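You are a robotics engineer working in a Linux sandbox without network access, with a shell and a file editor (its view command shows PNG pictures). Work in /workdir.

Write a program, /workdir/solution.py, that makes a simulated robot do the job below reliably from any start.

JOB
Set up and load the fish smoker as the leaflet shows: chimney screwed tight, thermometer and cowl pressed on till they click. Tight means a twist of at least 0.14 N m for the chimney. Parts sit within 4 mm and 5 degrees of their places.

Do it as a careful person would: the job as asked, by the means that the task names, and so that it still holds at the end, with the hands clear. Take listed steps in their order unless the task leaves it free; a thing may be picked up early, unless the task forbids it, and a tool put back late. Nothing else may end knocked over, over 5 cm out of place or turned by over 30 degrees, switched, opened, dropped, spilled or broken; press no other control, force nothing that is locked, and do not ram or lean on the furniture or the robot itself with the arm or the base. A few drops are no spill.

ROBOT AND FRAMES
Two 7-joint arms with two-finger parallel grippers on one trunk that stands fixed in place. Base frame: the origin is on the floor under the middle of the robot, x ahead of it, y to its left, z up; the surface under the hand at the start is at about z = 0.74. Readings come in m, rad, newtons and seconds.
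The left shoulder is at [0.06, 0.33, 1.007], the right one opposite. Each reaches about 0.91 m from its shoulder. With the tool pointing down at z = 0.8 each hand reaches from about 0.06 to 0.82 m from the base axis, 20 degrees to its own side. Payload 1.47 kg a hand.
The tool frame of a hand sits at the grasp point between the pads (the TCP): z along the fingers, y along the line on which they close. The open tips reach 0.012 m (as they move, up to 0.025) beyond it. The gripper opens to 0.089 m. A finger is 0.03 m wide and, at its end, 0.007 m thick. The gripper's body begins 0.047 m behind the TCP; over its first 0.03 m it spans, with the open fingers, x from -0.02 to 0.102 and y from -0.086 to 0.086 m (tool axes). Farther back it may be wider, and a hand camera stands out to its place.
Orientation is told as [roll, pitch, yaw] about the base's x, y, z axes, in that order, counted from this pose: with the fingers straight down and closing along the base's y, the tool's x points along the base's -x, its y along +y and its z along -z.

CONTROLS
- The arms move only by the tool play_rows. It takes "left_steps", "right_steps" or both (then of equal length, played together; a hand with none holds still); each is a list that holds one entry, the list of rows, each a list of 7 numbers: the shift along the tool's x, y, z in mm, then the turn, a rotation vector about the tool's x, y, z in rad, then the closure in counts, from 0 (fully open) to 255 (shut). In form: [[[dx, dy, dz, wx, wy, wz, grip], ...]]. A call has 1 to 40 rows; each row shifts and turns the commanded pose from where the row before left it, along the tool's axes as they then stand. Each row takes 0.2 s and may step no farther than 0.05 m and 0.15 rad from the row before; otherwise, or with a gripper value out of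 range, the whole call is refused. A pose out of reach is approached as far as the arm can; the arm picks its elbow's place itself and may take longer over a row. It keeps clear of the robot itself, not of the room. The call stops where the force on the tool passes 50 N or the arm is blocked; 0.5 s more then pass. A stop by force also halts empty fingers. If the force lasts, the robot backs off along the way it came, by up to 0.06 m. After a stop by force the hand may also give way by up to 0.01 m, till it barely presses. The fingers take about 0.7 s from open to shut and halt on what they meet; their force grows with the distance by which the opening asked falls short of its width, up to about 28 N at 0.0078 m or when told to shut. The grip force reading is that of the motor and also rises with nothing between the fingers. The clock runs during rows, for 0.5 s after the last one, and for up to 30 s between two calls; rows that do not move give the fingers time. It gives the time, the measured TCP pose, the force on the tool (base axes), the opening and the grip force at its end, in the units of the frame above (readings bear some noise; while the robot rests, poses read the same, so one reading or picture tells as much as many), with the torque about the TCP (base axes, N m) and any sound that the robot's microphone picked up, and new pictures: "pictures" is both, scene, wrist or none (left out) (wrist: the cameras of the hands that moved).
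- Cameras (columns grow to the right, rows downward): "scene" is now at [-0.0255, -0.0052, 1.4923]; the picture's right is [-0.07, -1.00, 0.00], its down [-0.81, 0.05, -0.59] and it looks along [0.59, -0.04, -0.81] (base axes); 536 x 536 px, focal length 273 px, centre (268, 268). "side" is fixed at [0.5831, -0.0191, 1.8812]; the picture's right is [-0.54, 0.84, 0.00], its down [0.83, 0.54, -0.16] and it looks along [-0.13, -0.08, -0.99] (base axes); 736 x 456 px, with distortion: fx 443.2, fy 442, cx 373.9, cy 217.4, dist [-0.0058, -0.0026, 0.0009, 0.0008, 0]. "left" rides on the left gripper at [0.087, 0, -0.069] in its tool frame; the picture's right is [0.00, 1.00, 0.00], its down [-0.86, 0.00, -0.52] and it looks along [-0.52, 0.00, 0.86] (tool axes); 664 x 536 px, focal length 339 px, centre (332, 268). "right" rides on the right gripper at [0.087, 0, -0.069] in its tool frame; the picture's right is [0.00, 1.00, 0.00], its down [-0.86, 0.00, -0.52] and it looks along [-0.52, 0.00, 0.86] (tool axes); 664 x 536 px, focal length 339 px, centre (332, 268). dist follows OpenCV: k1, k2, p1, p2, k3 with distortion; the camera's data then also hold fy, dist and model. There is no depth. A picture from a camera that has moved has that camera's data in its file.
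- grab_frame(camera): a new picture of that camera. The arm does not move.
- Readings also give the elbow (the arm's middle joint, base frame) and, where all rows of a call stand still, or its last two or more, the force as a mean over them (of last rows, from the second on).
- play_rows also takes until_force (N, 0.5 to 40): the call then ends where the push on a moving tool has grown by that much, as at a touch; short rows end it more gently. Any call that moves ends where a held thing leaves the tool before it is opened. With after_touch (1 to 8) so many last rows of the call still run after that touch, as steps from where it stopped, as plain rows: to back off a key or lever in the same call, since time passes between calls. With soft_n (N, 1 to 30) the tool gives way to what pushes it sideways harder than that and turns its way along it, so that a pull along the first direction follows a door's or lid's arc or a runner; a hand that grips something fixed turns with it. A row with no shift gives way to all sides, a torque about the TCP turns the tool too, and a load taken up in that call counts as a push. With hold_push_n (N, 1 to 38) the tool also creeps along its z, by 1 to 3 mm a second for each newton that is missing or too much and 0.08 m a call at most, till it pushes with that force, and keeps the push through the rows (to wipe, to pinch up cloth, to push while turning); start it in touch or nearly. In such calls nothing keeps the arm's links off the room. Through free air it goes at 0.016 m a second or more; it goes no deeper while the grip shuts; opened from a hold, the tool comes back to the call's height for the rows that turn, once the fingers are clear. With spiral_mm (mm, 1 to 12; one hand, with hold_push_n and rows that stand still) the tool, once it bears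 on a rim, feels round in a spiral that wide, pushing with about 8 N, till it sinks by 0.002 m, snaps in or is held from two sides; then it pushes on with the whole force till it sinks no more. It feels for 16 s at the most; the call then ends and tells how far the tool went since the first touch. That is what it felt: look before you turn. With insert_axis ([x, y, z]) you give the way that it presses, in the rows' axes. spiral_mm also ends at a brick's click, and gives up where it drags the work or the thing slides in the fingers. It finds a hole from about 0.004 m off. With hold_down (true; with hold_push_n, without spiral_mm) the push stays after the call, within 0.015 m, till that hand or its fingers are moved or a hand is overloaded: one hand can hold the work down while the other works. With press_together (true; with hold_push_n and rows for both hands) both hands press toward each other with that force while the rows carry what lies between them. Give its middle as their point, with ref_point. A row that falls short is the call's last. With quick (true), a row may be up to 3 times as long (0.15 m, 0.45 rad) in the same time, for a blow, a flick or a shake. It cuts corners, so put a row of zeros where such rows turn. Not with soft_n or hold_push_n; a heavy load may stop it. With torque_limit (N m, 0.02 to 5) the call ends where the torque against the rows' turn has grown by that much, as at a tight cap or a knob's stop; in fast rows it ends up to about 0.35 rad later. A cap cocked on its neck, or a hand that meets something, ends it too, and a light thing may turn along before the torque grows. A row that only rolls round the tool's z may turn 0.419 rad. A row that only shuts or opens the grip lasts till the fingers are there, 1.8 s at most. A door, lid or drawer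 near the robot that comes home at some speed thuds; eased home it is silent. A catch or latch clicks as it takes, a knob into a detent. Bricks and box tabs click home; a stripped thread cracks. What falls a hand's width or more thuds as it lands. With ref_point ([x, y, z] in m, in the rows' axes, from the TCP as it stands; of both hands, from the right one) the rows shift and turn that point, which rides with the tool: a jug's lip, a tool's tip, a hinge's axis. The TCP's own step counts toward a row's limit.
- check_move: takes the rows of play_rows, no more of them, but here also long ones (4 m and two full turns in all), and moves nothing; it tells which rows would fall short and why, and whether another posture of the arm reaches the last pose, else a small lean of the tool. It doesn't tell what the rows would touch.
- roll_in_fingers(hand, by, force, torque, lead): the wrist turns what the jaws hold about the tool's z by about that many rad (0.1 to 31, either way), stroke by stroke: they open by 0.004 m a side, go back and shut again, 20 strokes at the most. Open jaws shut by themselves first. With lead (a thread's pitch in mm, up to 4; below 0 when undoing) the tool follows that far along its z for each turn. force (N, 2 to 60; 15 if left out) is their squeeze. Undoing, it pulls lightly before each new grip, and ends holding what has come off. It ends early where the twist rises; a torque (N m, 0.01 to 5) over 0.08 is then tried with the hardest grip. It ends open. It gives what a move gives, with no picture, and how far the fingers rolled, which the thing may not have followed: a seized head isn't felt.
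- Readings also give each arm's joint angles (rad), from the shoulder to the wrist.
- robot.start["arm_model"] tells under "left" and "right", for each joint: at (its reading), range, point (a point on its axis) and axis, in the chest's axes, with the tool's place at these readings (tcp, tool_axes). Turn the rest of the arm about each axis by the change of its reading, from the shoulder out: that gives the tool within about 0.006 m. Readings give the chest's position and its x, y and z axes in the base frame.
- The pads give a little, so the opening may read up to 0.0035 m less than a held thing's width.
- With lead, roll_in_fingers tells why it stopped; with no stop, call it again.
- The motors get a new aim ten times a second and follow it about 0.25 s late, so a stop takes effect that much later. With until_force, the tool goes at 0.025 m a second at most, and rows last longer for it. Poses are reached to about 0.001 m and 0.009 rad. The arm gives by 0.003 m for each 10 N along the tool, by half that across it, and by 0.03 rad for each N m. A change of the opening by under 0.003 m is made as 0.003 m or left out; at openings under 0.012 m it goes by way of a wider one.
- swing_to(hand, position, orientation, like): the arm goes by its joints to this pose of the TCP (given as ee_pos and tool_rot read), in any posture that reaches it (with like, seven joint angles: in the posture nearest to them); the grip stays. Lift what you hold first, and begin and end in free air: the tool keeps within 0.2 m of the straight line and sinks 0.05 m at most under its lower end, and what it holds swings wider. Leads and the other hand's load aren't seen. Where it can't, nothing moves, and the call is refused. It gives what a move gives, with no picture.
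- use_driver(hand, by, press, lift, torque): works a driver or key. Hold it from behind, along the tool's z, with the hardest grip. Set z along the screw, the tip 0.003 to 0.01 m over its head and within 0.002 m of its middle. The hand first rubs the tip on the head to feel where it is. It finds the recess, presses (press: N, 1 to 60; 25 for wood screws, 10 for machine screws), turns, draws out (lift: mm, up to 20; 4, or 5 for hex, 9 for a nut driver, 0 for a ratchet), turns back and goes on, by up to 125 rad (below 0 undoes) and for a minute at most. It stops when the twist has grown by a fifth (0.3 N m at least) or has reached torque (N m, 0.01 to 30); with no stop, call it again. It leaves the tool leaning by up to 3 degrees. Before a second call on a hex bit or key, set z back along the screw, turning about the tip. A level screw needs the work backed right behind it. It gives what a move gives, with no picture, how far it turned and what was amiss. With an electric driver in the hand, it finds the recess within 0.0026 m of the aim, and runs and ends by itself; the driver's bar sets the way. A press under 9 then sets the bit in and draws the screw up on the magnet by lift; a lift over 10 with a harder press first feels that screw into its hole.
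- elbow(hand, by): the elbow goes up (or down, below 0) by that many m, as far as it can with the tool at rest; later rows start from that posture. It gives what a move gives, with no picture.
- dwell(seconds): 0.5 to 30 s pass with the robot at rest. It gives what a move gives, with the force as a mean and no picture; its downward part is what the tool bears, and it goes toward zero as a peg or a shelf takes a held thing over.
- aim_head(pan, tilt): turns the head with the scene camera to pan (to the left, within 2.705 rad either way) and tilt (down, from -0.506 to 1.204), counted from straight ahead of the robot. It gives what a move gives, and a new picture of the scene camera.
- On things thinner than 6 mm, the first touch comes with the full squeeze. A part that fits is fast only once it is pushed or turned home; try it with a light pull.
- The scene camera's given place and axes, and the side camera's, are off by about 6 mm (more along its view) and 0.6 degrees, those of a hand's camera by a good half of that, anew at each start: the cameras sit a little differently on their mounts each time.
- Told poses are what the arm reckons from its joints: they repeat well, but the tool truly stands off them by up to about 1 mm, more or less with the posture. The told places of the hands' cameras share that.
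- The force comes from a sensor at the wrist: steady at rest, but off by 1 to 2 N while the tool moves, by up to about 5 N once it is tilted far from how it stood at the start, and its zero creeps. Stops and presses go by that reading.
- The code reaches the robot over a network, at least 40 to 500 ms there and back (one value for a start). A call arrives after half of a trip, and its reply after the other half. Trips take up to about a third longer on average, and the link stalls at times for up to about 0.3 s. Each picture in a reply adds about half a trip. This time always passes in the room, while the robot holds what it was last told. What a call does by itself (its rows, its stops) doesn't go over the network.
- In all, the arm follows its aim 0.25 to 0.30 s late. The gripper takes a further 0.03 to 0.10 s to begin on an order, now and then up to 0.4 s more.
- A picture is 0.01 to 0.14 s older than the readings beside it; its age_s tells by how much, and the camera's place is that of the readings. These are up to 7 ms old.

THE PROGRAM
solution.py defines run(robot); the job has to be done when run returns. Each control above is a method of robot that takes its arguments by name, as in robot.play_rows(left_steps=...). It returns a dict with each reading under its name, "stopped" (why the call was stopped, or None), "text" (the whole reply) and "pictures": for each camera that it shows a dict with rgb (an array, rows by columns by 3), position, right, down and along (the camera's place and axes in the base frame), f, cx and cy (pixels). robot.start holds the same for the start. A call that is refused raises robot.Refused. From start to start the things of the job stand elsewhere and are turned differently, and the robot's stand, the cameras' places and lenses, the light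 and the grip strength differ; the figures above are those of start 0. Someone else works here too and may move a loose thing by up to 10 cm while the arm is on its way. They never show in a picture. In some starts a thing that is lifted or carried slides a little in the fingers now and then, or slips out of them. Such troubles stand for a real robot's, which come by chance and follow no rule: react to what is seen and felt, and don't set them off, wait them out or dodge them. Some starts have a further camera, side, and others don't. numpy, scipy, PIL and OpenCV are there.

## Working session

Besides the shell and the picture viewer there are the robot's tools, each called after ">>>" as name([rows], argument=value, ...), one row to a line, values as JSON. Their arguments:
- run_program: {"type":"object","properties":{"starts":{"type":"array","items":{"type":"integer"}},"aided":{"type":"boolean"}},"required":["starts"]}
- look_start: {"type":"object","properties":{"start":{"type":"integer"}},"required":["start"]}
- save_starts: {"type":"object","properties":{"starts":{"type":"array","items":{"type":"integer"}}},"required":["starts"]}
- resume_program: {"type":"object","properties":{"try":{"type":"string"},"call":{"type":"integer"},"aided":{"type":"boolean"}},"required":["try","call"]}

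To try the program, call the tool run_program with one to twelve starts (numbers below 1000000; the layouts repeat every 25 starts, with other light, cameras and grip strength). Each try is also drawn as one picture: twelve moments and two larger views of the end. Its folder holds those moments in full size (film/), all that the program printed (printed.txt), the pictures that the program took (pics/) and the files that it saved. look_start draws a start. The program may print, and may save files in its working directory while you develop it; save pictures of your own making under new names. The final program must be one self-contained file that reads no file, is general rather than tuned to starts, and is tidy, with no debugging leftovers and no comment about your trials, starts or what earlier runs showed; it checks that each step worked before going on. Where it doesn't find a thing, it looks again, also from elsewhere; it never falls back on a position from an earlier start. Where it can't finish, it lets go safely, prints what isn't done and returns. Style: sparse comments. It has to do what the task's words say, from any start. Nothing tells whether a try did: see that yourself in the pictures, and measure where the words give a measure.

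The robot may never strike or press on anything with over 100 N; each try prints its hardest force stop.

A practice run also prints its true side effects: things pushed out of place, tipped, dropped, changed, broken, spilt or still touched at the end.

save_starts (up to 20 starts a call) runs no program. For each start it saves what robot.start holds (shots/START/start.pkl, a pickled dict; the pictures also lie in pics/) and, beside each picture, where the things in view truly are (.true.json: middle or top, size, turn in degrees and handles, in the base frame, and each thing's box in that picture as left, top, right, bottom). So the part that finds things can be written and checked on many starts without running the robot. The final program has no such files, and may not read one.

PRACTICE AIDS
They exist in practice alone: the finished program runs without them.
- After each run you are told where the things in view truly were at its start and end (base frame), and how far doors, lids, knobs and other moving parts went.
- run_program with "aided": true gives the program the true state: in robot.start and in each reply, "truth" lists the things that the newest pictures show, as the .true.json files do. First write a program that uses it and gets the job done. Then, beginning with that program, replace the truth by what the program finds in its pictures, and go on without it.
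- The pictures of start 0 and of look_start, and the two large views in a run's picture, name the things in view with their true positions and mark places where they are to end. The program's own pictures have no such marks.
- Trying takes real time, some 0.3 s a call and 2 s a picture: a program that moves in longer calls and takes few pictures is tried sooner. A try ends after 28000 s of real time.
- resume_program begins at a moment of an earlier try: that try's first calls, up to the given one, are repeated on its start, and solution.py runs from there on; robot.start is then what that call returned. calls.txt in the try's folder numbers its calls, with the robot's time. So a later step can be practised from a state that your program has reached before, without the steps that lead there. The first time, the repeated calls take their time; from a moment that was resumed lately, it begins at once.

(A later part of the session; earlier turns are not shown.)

```bash
cd /workdir && cat src/30_gripper.py src/35_arm.py src/40_parts.py
```

```text
# ---------------------------------------------------------------- the gripper

MOUNT = frame((86.7, 0, -69.4), (-0.5166, 0, 0.8562), (-0.8562, 0, -0.5166))
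FINGER_EDGES = np.vstack([
    line((11, 54.85, 8), (11, 54.87, -5), 1.4), line((11, 55.9, -9), (11, 55.97, -27), 1.5),
    line((15.54, 47, 10.93), (15.54, 51.5, 10.93), 0.7), line((11, 44.35, 11.64), (-9, 44.38, 11.64), 1.5),
    line((-14.36, 44.34, 6), (-14.36, 44.34, -23), 1.5), line((12.2, 65.24, -39.8), (12.2, 62.08, -36.6), 0.55)])
FINGERS = Shape([FINGER_EDGES, FINGER_EDGES * [1, -1, 1, 1, -1, 1]], [block(1, 1, -200, -199)])


def find_mount(pictures):
    """Where the camera truly sits on the gripper, from the outline of the open fingers."""
    view = View({**pictures[0], "rgb": np.max([p["rgb"] for p in pictures], axis=0)}, MOUNT)
    T, _ = fit([view], FINGERS, np.eye(4), [6, 6, 15, 1, 1, 1], pivot=MOUNT)
    T, _ = fit([view], FINGERS, T, [1.5] * 6, pivot=MOUNT)
    return inv(T) @ MOUNT


def gripper_balls(opening):
    """Balls (x, y, z, radius) that fill the gripper and the wrist."""
    y, z = opening / 2, tip_reach(opening)
    elbow = np.array([np.interp(opening, (5, 36, 89), v) for v in ((47, 60, 78), (-40, -50, -68))])
    heel = np.array([y + 27, z - 60])
    finger = [(x, y + 4, z - 4, 4) for x in (-12.5, -6, 0, 6, 12.5)]
    finger += [(x, y + 5.5, z - back, 5.5) for x in (-11, 0, 11) for back in (12, 20, 28, 36)]
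    finger += [(x, *at, 8) for x in (-8, 8) for at in ((y + 11, z - 48), heel, (heel + elbow) / 2, elbow)]
    body = [(0, side, -72, 24) for side in (-28, 0, 28)] + [(4, side, -100, 32) for side in (-24, 24)]
    body += [(0, 0, -back, r) for back, r in ((135, 46), (170, 42), (205, 45), (247, 56))]
    body += [(-44, side, -back, 17) for side in (-8, 8) for back in (98, 116)] + [(93, 0, -86, 24), (62, 0, -110, 16)]
    return np.vstack([finger, np.array(finger) * [1, -1, 1, 1], body])


class Balls(Shape):
    def __init__(self, balls):
        self.balls = balls
        self.bounds = (balls[:, :3] - balls[:, 3:]).min(0), (balls[:, :3] + balls[:, 3:]).max(0)

    def hides(self, points, eye):
        way = (eye - points)[:, None]
        out = self.balls[:, :3] - points[:, None]
        t = np.clip((out * way).sum(2) / (way * way).sum(2), 0, 1)
        return (norm(out - t[..., None] * way, axis=2) < self.balls[:, 3] + 1).any(1)

    def distance(self, points):
        return (norm(points[..., None, :] - self.balls[:, :3], axis=-1) - self.balls[:, 3]).min(-1)


def free_pixels(picture, mount, opening):
    free = np.ones(picture["rgb"].shape[:2], np.uint8)
    balls = gripper_balls(opening)[:50]
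    for (x, y, z), r in zip(apply(inv(mount), balls[:, :3]), balls[:, 3]):
        if z > 2 * r:
            middle = (int(picture["cx"] + picture["f"] * x / z), int(picture["cy"] + picture["f"] * y / z))
            cv2.circle(free, middle, int(picture["f"] * (r + 1.5) / z), 0, -1)
    free[-36:] = 0
    return free


def clearance(poses, balls, things):
    """For each pose, how far the balls stay from the table and the things (shape, pose); big balls keep a margin."""
    poses = np.array(poses).reshape(-1, 4, 4)
    points = np.einsum("nij,bj->nbi", poses[:, :3, :3], balls[:, :3]) + poses[:, None, :3, 3]
    room = points[..., 2] - TABLE
    for shape, T in things:
        local = apply(inv(T), points)
        near = norm(np.maximum(np.maximum(shape.bounds[0] - local, local - shape.bounds[1]), 0), axis=2) < balls[:, 3] + 25
        room[near] = np.minimum(room[near], shape.distance(local[near]))
    return (room - balls[:, 3] - np.clip(balls[:, 3] - 6, 0, 4)).min(1)

# ---------------------------------------------------------------- arms

OUT_OF_REACH = "out of reach"


class Chain:
    """Kinematics of one arm, for many poses at a time."""
    HOME = np.array([0, -0.2, 0, 2.0, 0, 1.3, 0])

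    def __init__(self, model, chest):
        self.at = np.array(model["at"])
        self.limits = np.array(model["range"])
        self.axes = unit(np.array(model["axis"]) @ chest[:3, :3].T)
        self.points = apply(chest, np.array(model["point"]) * 1000)
        self.tcp = chest @ frame(np.array(model["tcp"]) * 1000, model["tool_axes"][2], model["tool_axes"][1])
        self.shoulder = self.points[0]

    def forward(self, q):
        R, t = np.tile(np.eye(3), (len(q), 1, 1)), np.zeros((len(q), 3))
        axes, points = [], []
        for a, p, d in zip(self.axes, self.points, (q - self.at).T):
            axes.append(R @ a)
            points.append(R @ p + t)
            K = np.cross(np.eye(3), a)
            R = R @ (np.eye(3) + np.sin(d)[:, None, None] * K + (1 - np.cos(d))[:, None, None] * (K @ K))
            t = points[-1] - R @ p
        return R @ self.tcp[:3, :3], R @ self.tcp[:3, 3] + t, np.stack(axes, 1), np.stack(points, 1)

    def solve(self, poses):
        """Joint angles with the elbow up, and a cost that is infinite out of reach."""
        poses = np.array(poses).reshape(-1, 4, 4)
        q = np.tile(self.HOME, (len(poses), 1))
        out = poses[:, :3, 3] - 250 * poses[:, :3, 2] - self.shoulder
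        q[:, 0] = np.arctan2(out[:, 1], out[:, 0]) * self.axes[0, 2]
        R = self.forward(q)[0]
        twist = Rotation.from_matrix(R.transpose(0, 2, 1) @ poses[:, :3, :3]).as_quat()
        q[:, 6] = wrap(2 * np.arctan2(twist[:, 2], twist[:, 3])) * np.sign(self.axes[6] @ self.tcp[:3, 2])
        free = [0, 1, 3, 4, 5, 6]
        for _ in range(30):
            R, p, axes, points = self.forward(q)
            miss = np.c_[(poses[:, :3, 3] - p) / 300, rotvec(poses[:, :3, :3] @ R.transpose(0, 2, 1))]
            J = np.concatenate([np.cross(axes, p[:, None] - points) / 300, axes], 2)[:, free]
            step = np.linalg.solve(J @ J.transpose(0, 2, 1) + 1e-3 * np.eye(6), J @ miss[..., None])[..., 0]
            q[:, free] += step * np.minimum(1, 0.4 / (norm(step, axis=1, keepdims=True) + 1e-9))
            q[:, 3] = np.maximum(q[:, 3], 0.45)
        q[:, 6] = wrap(q[:, 6])
        room = np.minimum(q - self.limits[:, 0], self.limits[:, 1] - q).min(1)
        cost = (10 * np.maximum(1.2 - q[:, 3], 0) ** 2 + 3 * np.maximum(0.8 - room, 0)
                + 3 * np.maximum(0.55 - q[:, 5], 0) + 0.5 * np.maximum(np.abs(q[:, 4]) - 0.9, 0))
        bad = (norm(miss, axis=1) > 0.003) | (q[:, 3] < 0.56) | (room < 0.25) | (q[:, 5] < 0.08)
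        return q, np.where(bad, np.inf, cost)


class Hand:
    def __init__(self, robot, state, name):
        self.robot, self.state, self.name = robot, state, name
        chest = pose(np.array(state["chest position"]) * 1000, np.array(state["chest axes"]).T)
        self.chain = Chain(state["arm_model"][name], chest)
        self.side = 1 if name == "left" else -1
        self.rest = tool((300, self.side * 440, 1080), 0)
        self.grip, self.mount = 0, None
        self.load = self.origin = self.width = None

    def read(self, what):
        return np.array(self.state[f"{self.name}_{what}"])

    @property
    def pose(self):
        return pose(self.read("ee_pos") * 1000, Rotation.from_euler("xyz", self.read("tool_rot")).as_matrix() @ DOWN)

    @property
    def opening(self):
        return float(self.read("opening")) * 1000

    def pads(self):
        """An upright frame between the finger tips, with y along the line on which they close."""
        return frame(apply(self.pose, Z * (tip_reach(self.opening) - 8)), Z, self.pose[:3, 1])

    def call(self, control, **arguments):
        try:
            reply = getattr(self.robot, control)(**arguments)
        except self.robot.Refused as refusal:
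            raise Trouble(f"{control} was refused: {refusal}") from refusal
        self.state.update(reply)
        self.state["sounds"] |= set(re.findall(r"\w+", str(reply.get("heard", ""))))
        return reply["stopped"] or OUT_OF_REACH * (OUT_OF_REACH in reply["text"])

    def rows(self, goals, step=40.0, spin=0.14):
        rows, T = [], self.pose
        for goal in goals:
            way, turn = goal[:3, 3] - T[:3, 3], rotvec(inv(T) @ goal)
            n = int(max(1, np.ceil(norm(way) / step), np.ceil(norm(turn) / spin)))
            for i in range(n):
                R = (T @ pose(turn=turn * i / n))[:3, :3]
                rows.append([*map(float, R.T @ way / n), *map(float, turn / n), self.grip])
            T = goal
        return rows

    def still(self, n):
        return [[0, 0, 0, 0, 0, 0, self.grip] for _ in range(n)]

    def play(self, rows, **how):
        for i in range(0, len(rows), 40):
            stopped = self.call("play_rows", pictures="none", **{self.name + "_steps": [rows[i:i + 40]]}, **how)
            if stopped:
                return stopped

    def move(self, *goals, slack=6):
        """Goes through the goals; where a row falls a little short in free air, it goes on from there."""
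        for _ in range(3):
            stopped = self.play(self.rows(goals) + self.still(2))
            gaps = [norm(self.pose[:3, 3] - T[:3, 3]) + 20 * norm(rotvec(inv(T) @ self.pose)) for T in goals]
            if gaps[-1] > 3 and norm(self.read("force")) > 12:
                stopped = stopped or "it has met something"
            if stopped not in (None, OUT_OF_REACH) or gaps[-1] < 3 or min(gaps) > 20:
                break
            goals = goals[min(np.argmin(gaps) + 1, len(goals) - 1):]
        if stopped not in (None, OUT_OF_REACH) or gaps[-1] > slack:
            raise Trouble(f"the {self.name} hand was held up: {stopped or OUT_OF_REACH}")

    def follow(self, path):
        """Goes along a path through free air in stretches, raising the elbow wherever it has sunk aside."""
        for stretch in np.array_split(path, 1 + len(path) // 9):
            self.move(*stretch)
            if self.sag() > 70:
                self.call("elbow", hand=self.name, by=0.3)

    def feel(self, goal, force, step, **how):
        """Goes toward the goal till it touches something; gives the way that is left."""
        self.play(self.rows([goal], step) + self.still(1), until_force=force, **how)
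        return norm(goal[:3, 3] - self.pose[:3, 3])

    def open(self, width):
        self.grip = int(np.clip((88.9 - width) / 0.35, 0, 255))
        self.play(self.still(3))

    def shut(self):
        self.grip = 255
        self.play(self.still(4))

    def holds(self):
        return self.opening > max(self.width - 3, 1.5)

    def swing(self, T):
        self.call("swing_to", hand=self.name, position=(T[:3, 3] / 1000).tolist(), like=self.chain.solve(T)[0][0].tolist(),
                  orientation=Rotation.from_matrix(T[:3, :3] @ DOWN).as_euler("xyz").tolist())

    def sag(self):
        """How far the elbow is from the place that the plans count on."""
        elbows = self.chain.forward(np.array([self.read("joint angles"), self.chain.solve(self.pose)[0][0]]))[3][:, 3]
        return norm(elbows[0] - elbows[1])

    def twisted(self):
        return self.sag() > 110 or abs(self.read("joint angles")[6] - self.chain.solve(self.pose)[0][0, 6]) > 1.5

    def picture(self):
        return self.robot.grab_frame(camera=self.name)["pictures"][self.name], self.pose

    def view(self, picture, T):
        loads = [(self.load.shape, self.load.pose)] if self.load else []
        return View(picture, T @ self.mount, free_pixels(picture, self.mount, self.opening), loads)

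    def look(self):
        return self.view(*self.picture())


# ---------------------------------------------------------------- the parts

def corners(a, b):
    return [(x * a, y * b) for x in (1, -1) for y in (1, -1)]


def rod_shape(fish):
    ends = [line((0, y, z), (1.8, y, z), 0.45) for y, z in ((66.9, 3.7), (66.9, -3.8), (10.4, 24.6), (10.8, 3.9))]
    ends += [line((2.2, 57.5, 3.7), (2.2, 66, 3.7), 1.6), line((2.2, 12, 3.7), (2.2, 19, 3.7), 2.3)]
    return Shape([*TAB_EDGES, mirrored(np.vstack(ends)), *[oblong(5.2, 1.1, 4.6, 0.4, 1.2, (0, y)) for y in (55, -55)]],
                 [*TAB.blocks, *fish, *[block(5.3, 1.15, -4.8, 4.7, (0, y)) for y in (55, -55)]],
                 black, grid([0], (-6, 0, 6), (9, 14, 19)))


BOX = Shape([oblong(119, 79, 54.7, 2), oblong(107, 67, 45, 2, 8),
             *[oblong(30.3, 35.3, 14.7, 1, 4, (x, 0)) for x in (31, -31)],
             mirrored(np.vstack([line((63, 36, 37.4), (75, 36, 37.4), 3), line((62, 37, 37.4), (62, 50, 37.4), 3),
                                 line((65, 56.2, 47), (80, 56.2, 47), 3), line((81, 40, 47), (81, 55, 47), 3)]))],
            [*walls(119, 79, 3, 0, 54.7), *walls(119, 79, 12, 0, 45), block(119, 79, 0, 7),
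             *[block(9.5, 10.1, 0, 37.4, at) for at in corners(71.5, 46.1)]])
PAN = Shape([oblong(24.8, 29.7, 22, 4, 3), oblong(23.8, 28.7, 22, 4, 3), oblong(24.8, 29.7, 0.5, 4, 6)],
            [block(24.8, 29.7, 0, 22)], wood, grid((-15, 0, 15), (-20, 0, 20), [20]))
PLATE = Shape([oblong(74.8, 49.8, 8.2, 3, 4), oblong(72.2, 47.4, 2.9, 5), oblong(19.7, 2.85, 25.8, 0.5, 2),
               uprights(19.7, 2.85, 8, 25, 3)],
              [block(74.8, 49.8, 0, 2.7), *walls(74.8, 49.8, 1, 0, 8.2), block(19.7, 2.85, 0, 25.8)])
SLOTS = [flat(x, 0, 103) for x in range(-80, 81, 32)]
NOTCH = np.vstack([line((4.75, 58.3, 110), (4.75, 63, 110), 2), line((3.25, 58.3, 99), (3.25, 58.3, 106), 2),
                   line((0, 58.3, 99), (3, 58.3, 99)), line((5, 58.3, 110), (16, 58.3, 110))])
CHAMBER = Shape([oblong(113, 73, 135, 1, 4), oblong(110, 70, 135, 1, 8), oblong(110, 70, 0, 1, 5),
                 uprights(113, 73, 12, 133, 8), uprights(110, 70, 2, 85, 5),
                 *[mirrored(NOTCH) + [slot[0, 3], 0, 0, 0, 0, 0] for slot in SLOTS]],
                [*walls(113, 73, 3, 0, 135), *[block(110, 2.35, 89, 99, (0, y)) for y in (60.65, -60.65)],
                 *[block(7.5, 29.5, 100, 114, (x, 0)) for x in (120.5, -120.5)]])
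TAB_EDGES = oblong(2.85, 10.4, 24.6, 1, 2), uprights(2.85, 10.4, 6, 22, 3)
TAB = Shape([*TAB_EDGES, *[mirrored(line((2.2, 1, z), (2.2, 19, z), 3)) for z in (3.7, -3.8)]],
            [block(2.3, 67, -3.9, 3.8), block(2.9, 10.6, 0, 24.8)])
SPRATS = rod_shape([block(8, 15, -80, 8, (0, y)) for y in (32, -32)])
SALMON = rod_shape([block(7, 13, -73, 7, (0, y)) for y in (34, -34)])
HOOKS = (np.arange(6) - 2.5) * 41
STAND = Shape([*[line((-124, y, 103.6), (124, y, 103.6)) for y in (58, 63, -58, -63)],
               oblong(141, 166, 12.3, 12, 8, (0, -85))],
              [*[block(124.6, 2.5, 84, 94, (0, y)) for y in (60.5, -60.5)],
               *[block(3, 6, 0, 98, at) for at in corners(121.6, 60.5)],
               *(np.array(walls(140, 165, 6, 0, 12.3)) - 85 * Y), block(140, 165, 0, 4, (0, -85))],
              black, grid(HOOKS, (-6, 6), [116]))
PORT, COLLAR = (-64, 0), (68, 0)
LID = Shape([oblong(115, 75, 8.6, 2), oblong(8.8, 34.8, 37.6, 2, 3), ring(7.9, 21.3, 24, PORT), ring(3.9, 21.3, 16, PORT),
             ring(12.3, 18.3, 36, COLLAR), ring(9.1, 17.3, 24, COLLAR)],
            [block(115, 75, 0, 8.6), block(8.7, 34.5, 24, 39), block(7, 7, 0, 21, PORT), block(10, 10, 0, 17, COLLAR)])
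BOARD = Shape([oblong(100, 30, 12, 3), ring(9, 46, 20, (-68, 0))], [block(100, 30, 0, 12), block(9, 9, 0, 46, (-68, 0))],
              wood, grid(range(-92, 93, 23), (-23, 23), [12]))
LEAFLET = Shape([oblong(100, 330, 290)], [block(100, 330, -50, 290, (100, 0))])
WALL = Shape([oblong(900, 100, 900)], [block(900, 100, 0, 900)])
CHIMNEY = Round([(16.8, -26, -10), (14, -10, 12), (18, 12, 16), (14, 16, 26)],
                [(16.8, -26), (16.8, -10), (18, 12), (18, 16), (14, 26), (10, 26), (13.5, -26)],
                black, grid((-8, 8), (-8, 8), (-20, 0, 20)))
THERMOMETER = Round([(18.7, 8, 21.5), (2, -22, 8)], [(17.3, 8), (18.7, 9.3), (18.7, 20.5), (17.1, 22), (1.5, 22), (2, -22)],
                    steel, grid((-11, 0, 11), (-11, 0, 11), [15]))
COWL = Round([(18.7, -14.5, -2), (12, -2, 4), (21, 4, 7), (12, 7, 10), (4, 10, 13)],
             [(18.7, -14.5), (18.7, -2), (21, 4), (21, 7)], brass, grid((-11, 0, 11), (-11, 0, 11), (-8, 5)))


class Grip:
    """A tool pose in a part's frame. The pads' middle line meets the point `at`, `bite` from their tips;
    they come down with a `gap` to either side."""

    def __init__(self, at, yaw, lean, width, bite, gap=5.0, floor=-np.inf, roll=0, cost=0.0):
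        T = tool(at, rad(yaw), rad(lean)) @ flat(0, 0, 0, rad(roll))
        T[2, 3] = max(at[2], floor + bite * np.cos(rad(lean)) + 16 * abs(np.sin(rad(lean))))
        self.pose = T @ pose(Z * (bite - tip_reach(width)))
        self.width, self.wide, self.bite, self.cost = width, width + 2 * gap, bite, cost + 5 - gap


class Held:
    """The grip that a hand has on its load."""

    def __init__(self, hand):
        self.pose, self.width = inv(hand.load.local), hand.opening


def grips(at, yaws, leans, *shape, cost=0.0, **limits):
    return [Grip(at, yaw, lean, *shape, cost=cost + abs(lean) / 60 + (lean < 0) / 2, **limits) for yaw in yaws for lean in leans]


AROUND, LEANS = range(0, 360, 15), (0, 15, 25, 35, 45, 55, -15, -30)
PAN_GRIPS = (grips((0, 0, 17), (0, 180), LEANS[:3], 59.4, 6, floor=9.5)
             + grips((0, 0, 17), (90, 270), LEANS[:3], 49.6, 6, floor=9.5))
PLATE_GRIPS = grips((0, 0, 17), (0, 180), LEANS, 8, 9, floor=6)
CHAMBER_GRIPS = [g for y in (71.5, -71.5) for g in grips((0, y, 125), (0, 180), LEANS[:3], 3, 10, floor=114)]
ROD_GRIPS = grips((0, 0, 18), (90, 270), LEANS, 6, 7.5)
LID_GRIPS = grips((0, 0, 31), (90, 270), LEANS, 17.4, 12, floor=13)
CHIMNEY_GRIPS = grips((0, 0, 21), AROUND, (0,), 28, 4)
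# Leaning forward would put the camera over the dial, from where the stem's slant does not show.
THERMOMETER_GRIPS = [g for bite, gap in ((7, 5), (4, 3)) for g in grips((0, 0, 15), AROUND, (0, -15, -30, -45), 38, bite, gap)]
COWL_GRIPS = [g for bite, gap in ((10, 5), (6, 3)) for g in grips((0, 0, 5.5), AROUND, (0, 15, 30, -15, -30), 42, bite, gap)]
CHIMNEY_HOLDS = [Grip((0, 0, -18), yaw, lean, 33.6, bite, gap, cost=(10 - bite) / 8)
                 for yaw in AROUND for lean in range(75, 301, 15) for bite, gap in ((10, 5), (5, 5), (5, 3))]
THERMOMETER_HOLDS = [Grip((0, 0, z), yaw, lean, 4, 9, cost=-z / 20) for yaw in AROUND for lean in range(90, 271, 15)
                     for z in (-8, -12, -16) if z + 15.5 * abs(np.sin(rad(lean))) - 9 * np.cos(rad(lean)) < 4]
COWL_HOLDS = [Grip((0, 0, -12), yaw, lean, 37.4, 7) for yaw in AROUND for lean in range(90, 271, 15)]


def any_grips(shape):
    """Grips that only move a turned part: from any side across its widest band, or from end to end."""
    (radius, *band), low, high = max(shape.stack, key=first), shape.bounds[0][2], shape.bounds[1][2]
    across = [Grip(Z * np.mean(band), yaw, lean, 2 * radius, bite, gap, cost=1)
              for yaw in AROUND for lean in range(0, 360, 15) for bite, gap in ((7, 5), (4, 3))]
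    return across + [Grip(Z * (low + high) / 2, yaw, 90, high - low, bite, gap, roll=roll, cost=1.5)
                     for yaw in AROUND for roll in (90, -90) for bite, gap in ((7, 5), (4, 3))]


class Part:
    """A thing of the job. Its pose is kept relative to what carries it: a hand, another part, or the table.
    Its seat is the `place` on its `base`. The `grips` can seat it, the `holds` pass it to the other hand.
    It waits `floor` above the table, enters its seat from `rise` above it (or from there and one of the `slants`
    aside), is measured last at `near`, should come to `rest` so high above it, and is lifted again if it stays `proud`."""

    def __init__(self, name, shape, base=None, place=None, grips=(), holds=(), turns=2, floor=0, rise=0, near=15,
                 rest=0, proud=3, slants=(), spread=(8, 8, 3, 1, 1, 5)):
        self.name, self.shape, self.base, self.place, self.grips, self.holds = name, shape, base, place, grips, holds
        self.floor, self.rise, self.near, self.rest, self.proud = floor, rise, near, rest, proud
        self.slants, self.spread = slants, spread
        self.round = isinstance(shape, Round)
        self.spares = any_grips(shape) if self.round else ()
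        self.core = pose() if self.round else pose(14 * Z)
        self.turns = [flat(0, 0, 0, 2 * np.pi * i / turns) for i in range(turns)]
        self.on = self.local = None
        self.done, self.setbacks, self.failed = False, 0, []

    @property
    def pose(self):
        return self.local if self.on is None else self.on.pose @ self.local

    @property
    def centre(self):
        return (self.pose @ self.core)[:3, 3]

    @property
    def seat(self):
        return self.place if self.base is None else self.base.pose @ self.place

    @contextlib.contextmanager
    def bound_for(self, place, base):
        """Lets a free place stand in for the seat; any grip will do for that."""
        kept = self.place, self.base, self.grips, self.holds
        self.place, self.base, self.grips, self.holds = place, base, [*self.grips, *self.holds, *self.spares], ()
        try:
            yield
        finally:
            self.place, self.base, self.grips, self.holds = kept

    def above(self, height, aside=0.0):
        return shifted(self.seat @ pose(aside * X), height * Z)

    def set(self, T, on):
        self.on, self.local = on, T if on is None else inv(on.pose) @ T

    def fasten(self):
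        self.on, self.local, self.done = self.base, self.place, True

    def level(self):
        """Sets a seated part upright at its known height."""
        if self.base:
            self.base.level()
        self.set(flat(*self.pose[:2, 3], self.seat[2, 3] if self.base else TABLE, yaw_of(self.pose)), self.on)

    def balls(self, T):
        skin = self.shape.skin()
        return np.c_[apply(T, skin[:, :3]), skin[:, 3]]

    def misfit(self):
        """How far the part is beside its seat, how far its highest corner is raised, and how far it is turned."""
        off = inv(self.seat) @ self.pose
        raised = apply(off, [(*at, 0) for at in corners(*self.shape.bounds[1][:2])])[:, 2].max()
        return norm(off[:2, 3]), raised, np.degrees(norm(rotvec(off)))


@contextlib.contextmanager
def foreseen(parts):
    """Lets the parts stand in their seats for the sake of a plan."""
    stood = [(part, part.on, part.local) for part in parts]
    for part in parts:
        part.on, part.local = part.base, part.place
    try:
        yield
    finally:
        for part, on, local in stood:
            part.on, part.local = on, local
```

```bash
cd /workdir && cat src/60_plan.py src/65_find.py src/70_job.py
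```

```text
# ---------------------------------------------------------------- planning

HOVER, APPROACH, CLEAR, RELEASE = 65.0, 35.0, 42.0, 3.0
CLUTTER = Shape([oblong(1000, 1000, 55)], [block(1000, 1000, 0, 55)]), pose(TABLE * Z)
OPEN_HAND = Balls(gripper_balls(89))


def backed(poses, by):
    return poses @ pose(-Z * by)


def sweep(a, b, long_way, bend):
    """Poses from a to b, turning about the vertical the short or the long way, on a path bent aside."""
    whole = Rotation.from_matrix(b[:3, :3] @ a[:3, :3].T)
    spin = wrap(2 * np.arctan2(*whole.as_quat()[2:]))
    tilt = (Rotation.from_rotvec(-spin * Z) * whole).as_rotvec()
    spin -= long_way * np.copysign(2 * np.pi, spin)
    way = b[:3, 3] - a[:3, 3]
    n = 2 + int(max((norm(way) + 2 * norm(bend)) / 35, np.hypot(spin, norm(tilt)) / 0.135))
    return np.array([pose(a[:3, 3] + s * way + np.sin(np.pi * s) * bend, s * spin * Z) @ pose(turn=s * tilt)
                     @ pose(turn=a[:3, :3]) for s in np.linspace(0, 1, n)])


def route(chain, start, goal, balls, things):
    """A low, clear way: straight up, across above any small thing that is not known, straight down.
    At the edge of the reach it leaves the last of the climb till it is under way."""
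    def clear(path):
        return clearance(path, balls, [*things, CLUTTER]).min() > 10

    inward = unit((chain.shoulder - (start[:3, 3] + goal[:3, 3]) / 2) * [1, 1, 0])
    for bend, long_way in itertools.product((0, 70, 150), (False, True)):
        paths = (sweep(*[shifted(T, Z * max(0, level - T[2, 3])) for T in (start, goal)], long_way, bend * inward)
                 for level in np.arange(min(goal[2, 3], 950), 1200, 15))
        for path in itertools.islice(filter(clear, paths), 0, 5, 2):
            for _ in range(5):
                reached = np.isfinite(chain.solve(path)[1])
                if reached[int(path[0, 2, 3] <= start[2, 3]):].all():
                    return [*path, goal]
                path[:, 2, 3] -= min(15, path[0, 2, 3] - start[2, 3]) * np.maximum(1 - np.arange(len(path)) / 3, 0)
                if not reached[3:].all() or not clear(path):
                    break
    return None


def rate(chain, poses, widths, things, back, margin=0.0):
    """The cost of working at each pose, infinite where it is out of reach, or blocked on the way back or up."""
    room = np.full(len(poses), np.inf)
    ways = [(by, 0) for by in (0, 15, 30) if by < back] + list(itertools.product({0, back}, (0, 12, 25, 45, 70, 100, 140)))
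    for width, (by, up) in itertools.product(set(widths), ways):
        mine = (np.array(widths) == width) & (room > margin)
        if mine.any():
            room[mine] = np.minimum(room[mine], clearance(shifted(backed(poses[mine], by), up * Z), gripper_balls(width), things))
    cost, free = np.full(len(poses), np.inf), room > margin
    if free.any():
        reach = chain.solve(np.vstack([poses[free], backed(poses[free], back)]))[1].reshape(2, -1).mean(0)
        cost[free] = 5 / (room[free] + 0.5) + reach
    return cost


# ---------------------------------------------------------------- finding

SEEN, FOUND, LIKELY, SURE = 0.28, 0.33, 0.4, 0.48


def likeness(views, shape, T, score):
    return score + (0.3 * (tint(views, shape.colour, apply(T, shape.marks)) - 0.5) if shape.colour else 0)


def best_fit(views, shape, T, spreads, others, pivot=np.eye(4), lead=0.06):
    """Fits within each spread in turn; a wider one counts only where it fits better by the lead."""
    fits = [fit(views, shape, T, spread, others, pivot) for spread in spreads]
    return max(fits, key=lambda found: found[1] + lead * (found is fits[0]))


def find_upright(atlas, part, level, twins):
    """The best pose of a part that stands on the level, away from its twins, and how well it fits. Ties go to its
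    last pose, or to the way the smoker faces. What the robot does not move itself can only have been pushed a little."""
    known = [] if part.local is None else [part.pose]
    heading = known[0][:3, 0] if known else (-0.3, -1, 0)
    guesses = [T @ flat(0, 0, 0, yaw) for T in atlas.guess_upright(part.shape, level, 4 + len(twins)) + known for yaw in (0, np.pi)
               if all(norm(T[:2, 3] - twin[:2, 3]) > 35 for twin in twins)]
    if part.done or len(part.turns) == 2:
        guesses = [T for T in guesses if T[:3, 0] @ heading > 0]
    if known and not part.grips:
        guesses = [T for T in guesses if norm(T - part.pose) < 120 and angle(T[:3, 0], heading) < rad(40)]
    fits = [fit(atlas.views, part.shape, T, part.spread) for T in guesses]
    return max([(T, likeness(atlas.views, part.shape, T, score)) for T, score in fits], default=(None, 0),
               key=lambda f: f[1] + 0.025 * (f[0][:3, 0] @ heading > 0) + 0.05 * any(norm(f[0] - T) < 10 for T in known))


def find_loose(views, part, centre, things):
    """The best pose of a fitting, or of a rod with its tab, near the centre where it rests on something; and its fit."""
    def judged(T, mm, degrees):
        T, score = fit(views, part.shape, T, (mm, mm, mm, degrees, degrees, degrees * (not part.round)), things, part.core)
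        room = clearance(T, part.balls(np.eye(4)), things)[0]
        taken = any(norm(((U - T) @ part.core)[:3, 3]) < 14 for shape, U in things if shape in (SPRATS, SALMON))
        return T, likeness(views, part.shape, T, score) - 0.02 * max(0, abs(room) - 4) - taken

    poses = [along(centre, axis) for axis in (Z, -Z, *directions(130))]
    if part.round:
        poses, keep = guess_shifts(views, part.shape, poses, centre, (24, 24, 21)), 6
    else:
        poses = [T @ flat(0, 0, 0, spin) @ inv(part.core) for T in poses if T[2, 2] > -0.3 for spin in rad(range(0, 180, 18))]
        poses, keep = guess_shifts(views, TAB, poses, centre, (15, 15, 15)), 14
    guesses = []
    for T in poses:
        if len(guesses) < keep and all(norm(rotvec(inv(U) @ T @ part.turns), axis=1).min() > rad(26) for U in guesses):
            guesses.append(T)
    fits = sorted([judged(T, 4, 12) for T in guesses], key=second)
    return max([judged(T, 2, 5) for T, _ in fits[-3:]], key=second)


# ---------------------------------------------------------------- the scene and the plans

class Scene:
    def __init__(self, robot):
        self.state = {"sounds": set(), **robot.start}
        self.hands = [Hand(robot, self.state, name) for name in ("left", "right")]
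        self.box = Part("fire box", BOX)
        self.stand, self.board = Part("rod stand", STAND, turns=1), Part("board", BOARD, turns=1)
        self.pans = [Part("wood chip pan", PAN, self.box, flat(x, 0, 9.5), PAN_GRIPS, floor=4, rise=60) for x in (31, -31)]
        self.plate = Part("drip plate", PLATE, self.box, flat(0, 0, 38), PLATE_GRIPS,
                          floor=10, rise=35, proud=6, spread=(8, 8, 8, 8, 8, 5))
        self.chamber = Part("smoke chamber", CHAMBER, self.box, flat(0, 0, 45), CHAMBER_GRIPS, floor=4, rise=45, proud=6)
        rod = dict(grips=ROD_GRIPS, rise=125, proud=3.4, slants=(45, -45, 90, -90), spread=(7, 7, 1.5, 0.3, 2, 3))
        self.sprats = [Part("sprat rod", SPRATS, self.chamber, SLOTS[i], **rod) for i in (0, 2, 3, 5)]
        self.salmon = [Part("salmon rod", SALMON, self.chamber, SLOTS[i], **rod) for i in (1, 4)]
        self.lid = Part("smoker lid", LID, self.chamber, flat(0, 0, 130), LID_GRIPS, turns=1, floor=4, rise=50, proud=6)
        fitting = dict(turns=12, spread=(5, 5, 4, 8, 8, 0))
        self.chimney = Part("chimney", CHIMNEY, self.lid, flat(*COLLAR, 35), CHIMNEY_GRIPS, CHIMNEY_HOLDS,
                            rise=45, near=20, rest=6.3, proud=11, **fitting)
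        self.thermometer = Part("thermometer", THERMOMETER, self.lid, flat(*PORT, 13), THERMOMETER_GRIPS, THERMOMETER_HOLDS,
                                rise=60, near=38, proud=18, **fitting)
        self.cowl = Part("chimney cowl", COWL, self.chimney, flat(0, 0, 30.5), COWL_GRIPS, COWL_HOLDS,
                         rise=40, near=18, proud=9, **fitting)
        self.rods, self.fittings = self.sprats + self.salmon, [self.chimney, self.thermometer, self.cowl]
        self.large = [self.box, self.stand, self.board, *self.pans, self.plate, self.chamber, self.lid]
        self.parts = self.large + self.rods + self.fittings

    def other(self, hand):
        return self.hands[hand is self.hands[0]]

    def things(self, *but):
        return [(p.shape, p.pose) for p in self.parts if p.local is not None and p not in but]

    def obstacles(self, *but):
        """The things, the leaflet that leans behind the fire box, and the wall to the right of the table."""
        if self.box.local is None:
            return self.things(*but)
        x, y = self.box.pose[:2, 3]
        return self.things(*but) + [(LEAFLET, pose((x + 125, y, TABLE), 0.42 * Y)), (WALL, pose((x, y - 650, TABLE)))]

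    def locate(self, atlas, part):
        """Searches the overview for a part that stands upright; tells whether it was found."""
        twins = [p.pose for p in self.parts if p.shape is part.shape and p is not part and p.local is not None]
        T, score = find_upright(atlas, part, part.seat[2, 3] if part.done else TABLE + part.floor, twins)
        self.log("locate", part, atlas.views, T, score)
        if score < FOUND:
            return False
        if part.local is not None and norm(T[:3, 3] - part.pose[:3, 3]) < 5 and angle(T[:3, 0], part.pose[:3, 0]) < rad(2):
            return True
        if part.done:
            part, T = self.box, T @ inv(part.pose) @ self.box.pose
        part.set(T if part.grips else flat(*T[:2, 3], TABLE, yaw_of(T)), None)
        return True

    def patches(self, atlas, part):
        """Places at which the colour of a fitting shows on the table, or that of a rod's tab at any height."""
        x, y = np.moveaxis(atlas.places - self.box.pose[:2, 3], 2, 0)
        if part.round:
            size, levels, near = 36, [TABLE + 25], (x > -300) & (x < 135) & (np.abs(y) < 340)
            things = self.things(part, self.board, self.stand, *self.rods, *self.fittings)
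        else:
            size, levels, near = 16, TABLE + np.arange(12, 160, 16), (x > -250) & (x < 200) & (np.abs(y - 150) < 370)
            things = self.obstacles(part, self.stand)
        allowed = np.array([near] * len(levels))
        for (mask, z), (shape, T) in itertools.product(zip(allowed, levels), things):
            places = np.c_[atlas.places[mask], np.full(mask.sum(), z - size / 2)]
            mask[mask] = shape.distance(apply(inv(T), places)) > 4
        return atlas.blobs(part.shape.colour, size, levels, allowed)

    def suspects(self, atlas, part):
        """Places at which a small part may lie, the last known one first.
        One that was dropped may also lie on the smoker, where its colour does not stand out."""
        centres = self.patches(atlas, part)
        if part.round:
            if part.setbacks and self.lid.done:
                centres += list(apply(self.lid.pose, grid(range(-90, 91, 45), (-45, 0, 45), [25])))
            fits = sorted([find_loose(atlas.views, part, centre, self.things(part)) for centre in centres], key=second, reverse=True)
            centres = [T[:3, 3] for T, score in fits if score > 0.15]
        else:
            centres += [(self.chamber.pose @ slot @ part.core)[:3, 3] for slot in SLOTS]
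        kept = [] if part.local is None else [part.centre]
        taken = [rod.centre for rod in self.rods if rod.local is not None]
        for centre in centres:
            if all(norm(centre - other) > 18 for other in kept + taken):
                kept.append(centre)
        return kept[:4 if part.round else 8]

    def hang_rods(self, views):
        """The rods hang on the stand's hooks; those with the orange fish carry the salmon."""
        hooks = [self.stand.pose @ flat(x, 0, 98) for x in HOOKS]
        hooks.sort(key=lambda T: tint(views, orange, apply(T, grid((-5, 5), (-40, -28, 28, 40), (0, -20)))))
        for rod, T in zip(self.rods, hooks):
            rod.set(T, self.stand)

    def way(self, hand, goal):
        """A clear path from where the hand is, with its load, or None."""
        balls = np.vstack([gripper_balls(hand.opening)] + ([hand.load.balls(hand.load.local)] if hand.load else []))
        return route(hand.chain, hand.pose, goal, balls, self.obstacles(hand.load) + [(OPEN_HAND, self.other(hand).pose)])

    def passable(self, hand, part, grip, goal):
        """Whether the hand could carry the part to the goal with this grip while the other one rests."""
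        balls = np.vstack([gripper_balls(grip.width), part.balls(inv(grip.pose))])
        things = self.obstacles(part) + [(OPEN_HAND, self.other(hand).rest)]
        return route(hand.chain, part.pose @ grip.pose, goal, balls, things) is not None

    def picks(self, hand, part, grips):
        """The grips that this hand can take, cheapest first."""
        poses = np.array([part.pose @ g.pose for g in grips])
        cost = np.array([g.cost for g in grips]) + np.where(poses[:, 2, 2] < -0.45, 0, np.inf)
        for T in part.failed:
            alike = (poses[:, :3, 1] @ T[:3, 1]) ** 8 + np.maximum(1 - norm(rotvec(inv(T) @ poses), axis=1) / 0.6, 0)
            cost += 2 * alike * (norm(poses[:, :3, 3] - T[:3, 3], axis=1) < 25)
        free = np.flatnonzero(np.isfinite(cost))
        if len(free):
            widths = [grips[i].wide for i in free]
            cost[free] += rate(hand.chain, poses[free], widths, self.obstacles(part), HOVER)
        return [(cost[i], grips[i]) for i in np.argsort(cost) if np.isfinite(cost[i])]

    def slants(self, part):
        """The ways by which the part slides into its seat freely."""
        skin, things = part.balls(np.eye(4)), self.things(part)
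        return [0] + [x for x in part.slants if clearance(
            [part.above(part.near + s * (part.rise - part.near), s * x) for s in np.linspace(0, 1, 12)], skin, things).min() > 0.5]

    def puts(self, hand, part, grips):
        """The ways to seat the part with these grips: cost, grip, turn in the seat, and slant."""
        ways = list(itertools.product(grips, part.turns))
        poses = np.array([part.seat @ turn @ grip.pose for grip, turn in ways])
        cost = rate(hand.chain, poses, [grip.width + 2 * RELEASE for grip, _ in ways], self.obstacles(part), CLEAR)
        slants = self.slants(part)
        ways = [(c + 0.7 * bool(x), grip, turn, x) for c, (grip, turn) in zip(cost, ways) if np.isfinite(c) for x in slants]
        reach = hand.chain.solve([part.above(part.rise, x) @ turn @ grip.pose for _, grip, turn, x in ways])[1] if ways else []
        return sorted([(way[0] + c / 2, *way[1:]) for way, c in zip(ways, reach) if np.isfinite(c)], key=first)

    def plan(self, part, hands=()):
        """The cheapest way to take the part to its seat: cost, hand and grip."""
        options = []
        for hand in hands or self.hands:
            picks = {grip: cost for cost, grip in self.picks(hand, part, part.grips)[:24]}
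            if picks:
                options += [(cost + picks[grip], hand, grip, part.above(part.rise, x) @ turn @ grip.pose)
                            for cost, grip, turn, x in self.puts(hand, part, picks)]
        for cost, hand, grip, goal in sorted(options, key=first)[:12]:
            if self.passable(hand, part, grip, goal):
                return cost, hand, grip
        return np.inf, None, None

    def meeting(self, giver, part, held):
        """Where the other hand can take a turned part along its axis: the giver's pose and the taker's grip."""
        taker, things = self.other(giver), self.obstacles(part)
        grips = [g for g in part.grips if g.cost == 0]
        n, wide = len(grips), grips[0].wide
        aloft, jaws = pose(2000 * Z), Balls(gripper_balls(part.holds[0].width + 2 * RELEASE))
        room = np.min([clearance([aloft @ backed(g.pose, b) for g in grips], gripper_balls(wide), [(jaws, aloft @ backed(held, a))])
                       for a, b in ((0, 0), (0, 25), (20, 0), (40, 0))], 0)
        pair = np.where(room > 1, 6 / (np.maximum(room, 0) + 2), np.inf)[(np.arange(n) - np.arange(n)[:, None]) % n]
        spins = np.array([flat(0, 0, 0, 2 * np.pi * i / n) for i in range(n)])
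        axes = [axis for axis in directions(70) if axis[2] > -0.05 and axis[1] * taker.side > 0.2]
        best = np.inf, None, None
        for spot in self.box.pose[:3, 3] * Y + [(400, 0, 900), (380, 0, 980), (440, 0, 1050)]:
            for T in [along(spot, axis) for axis in axes]:
                crossing = giver.side * (spot[1] - backed(T @ spins @ held, 250)[:, 1, 3])
                gives = rate(giver.chain, T @ spins @ held, [89] * n, things, CLEAR) + np.maximum(crossing + 60, 0) / 30
                if np.isfinite(gives).any():
                    takes = rate(taker.chain, T @ spins @ grips[0].pose, [wide] * n, things, HOVER)
                    cost = gives[:, None] + takes + pair
                    i, j = np.unravel_index(cost.argmin(), cost.shape)
                    best = min(best, (cost[i, j], T @ spins[i] @ held, grips[(j - i) % n]), key=first)
            if best[0] < 4:
                break
        return best

    def plan_handover(self, part, hands):
        """The cheapest grip by which one hand can pass a turned part to the other: cost, hand and grip."""
        options = [(cost + seat[0], hand, grip) for hand in hands
                   for seat in self.puts(self.other(hand), part, part.grips[:1])[:1]
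                   for cost, grip in self.picks(hand, part, part.holds)[:8]]
        for cost, hand, grip in sorted(options, key=first):
            more, goal, _ = self.meeting(hand, part, grip.pose)
            if more < np.inf and self.passable(hand, part, grip, goal):
                return cost + more + 3, hand, grip
        return np.inf, None, None

    def choose(self, part, hands):
        direct = self.plan(part, hands)
        return min(direct, self.plan_handover(part, hands), key=first) if part.holds and direct[0] > 6 else direct

    def free_places(self, part):
        """Places and their bases at which the part could wait: a slot for a rod, else its own place or the tray."""
        if part in self.rods:
            return [(slot, self.chamber) for slot in SLOTS]
        lying = pose(turn=part.pose[:3, :3])
        height = 4 - part.balls(lying)[:, 2].min()
        spots = [part.pose[:3, 3], *apply(self.stand.pose, grid((90, 30, -30), (-115, -190), [height]))]
        return [(flat(*spot, yaw) @ lying, None) for spot in spots for yaw in rad((0, 90, -90, 45, -45, 135, -135, 180))]

    def stopover(self, part, earlier=()):
        """A free place and its base from which the part can get to its seat, once the earlier parts are in theirs."""
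        stood, best = (part.pose, part.on), (np.inf, None)
        for spot in self.free_places(part):
            with part.bound_for(*spot):
                T = part.seat
                free = clearance(part.above(5), part.balls(np.eye(4)), self.things(part))[0] > 2.5
                cost = self.plan(part)[0] if free else np.inf
            if cost < best[0]:
                part.set(T, None)
                with foreseen(earlier):
                    best = min(best, (cost + self.choose(part, self.hands)[0], spot), key=first)
                part.set(*stood)
            if best[0] < (9 if part.round else 4):
                break
        return best[1]

    def pressing(self, part):
        """A hand, and the pose at which its shut fingertips rest on the middle of the fitting."""
        top, options = apply(part.seat, Z * part.shape.bounds[1][2]), []
        for hand, lean in itertools.product(self.hands, (0, 15)):
            edge = 12 if lean and part is self.thermometer else 0
            poses = np.array([tool(top, yaw, rad(lean)) @ pose((edge, 0, -tip_reach(0))) for yaw in rad(AROUND)])
            cost = rate(hand.chain, poses, [0] * len(poses), self.obstacles(part), CLEAR) + lean / 4
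            options += [(c + 0.3 * norm(rotvec(inv(T) @ hand.pose)) + norm(T - hand.pose) / 500, hand, T) for c, T in zip(cost, poses)]
        cost, hand, T = min(options, key=first)
        if cost == np.inf:
            raise Trouble(f"no hand can press on the {part.name}")
        return hand, T

    def viewpoints(self, point):
        """A hand, and poses from which it sees the point close up from three sides."""
        options = []
        for hand, back in itertools.product(self.hands, (80, 120)):
            yaws, leans = rad(grid(range(0, 360, 20), (0, 20))).T
            poses = backed(np.array([tool(point, *turn) for turn in zip(yaws, leans)]), back)
            cost = rate(hand.chain, poses, [89] * len(poses), self.obstacles(), 0, 10) + leans + back / 40
            total, chosen = 0, []
            for _ in range(3):
                i = cost.argmin()
                total, chosen = total + min(cost[i], 20), chosen + [i] * int(cost[i] < np.inf)
                cost = cost + 4 * np.maximum(1.9 - np.abs(wrap(yaws - yaws[i])), 0)
            options.append((total, hand, poses[chosen]))
        _, hand, poses = min(options, key=first)
        if len(poses) < 2:
            raise Trouble("no hand gets near enough for a look")
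        return hand, poses

    def share(self, parts):
        """Deals out their places among like parts, and sorts them so that none stands in the way of a later one."""
        places, costs = [part.place for part in parts], np.zeros((len(parts), len(parts)))
        for (i, part), (j, place) in itertools.product(enumerate(parts), enumerate(places)):
            part.place = place
            costs[i, j] = min(self.plan(part)[0], 100)
        for i, j in zip(*linear_sum_assignment(costs ** 2)):
            parts[i].place = places[j]

        def cost_as_last(last):
            with foreseen([part for part in parts if part is not last]):
                return self.plan(last)[0]

        return sorted(parts, key=cost_as_last, reverse=True)
```

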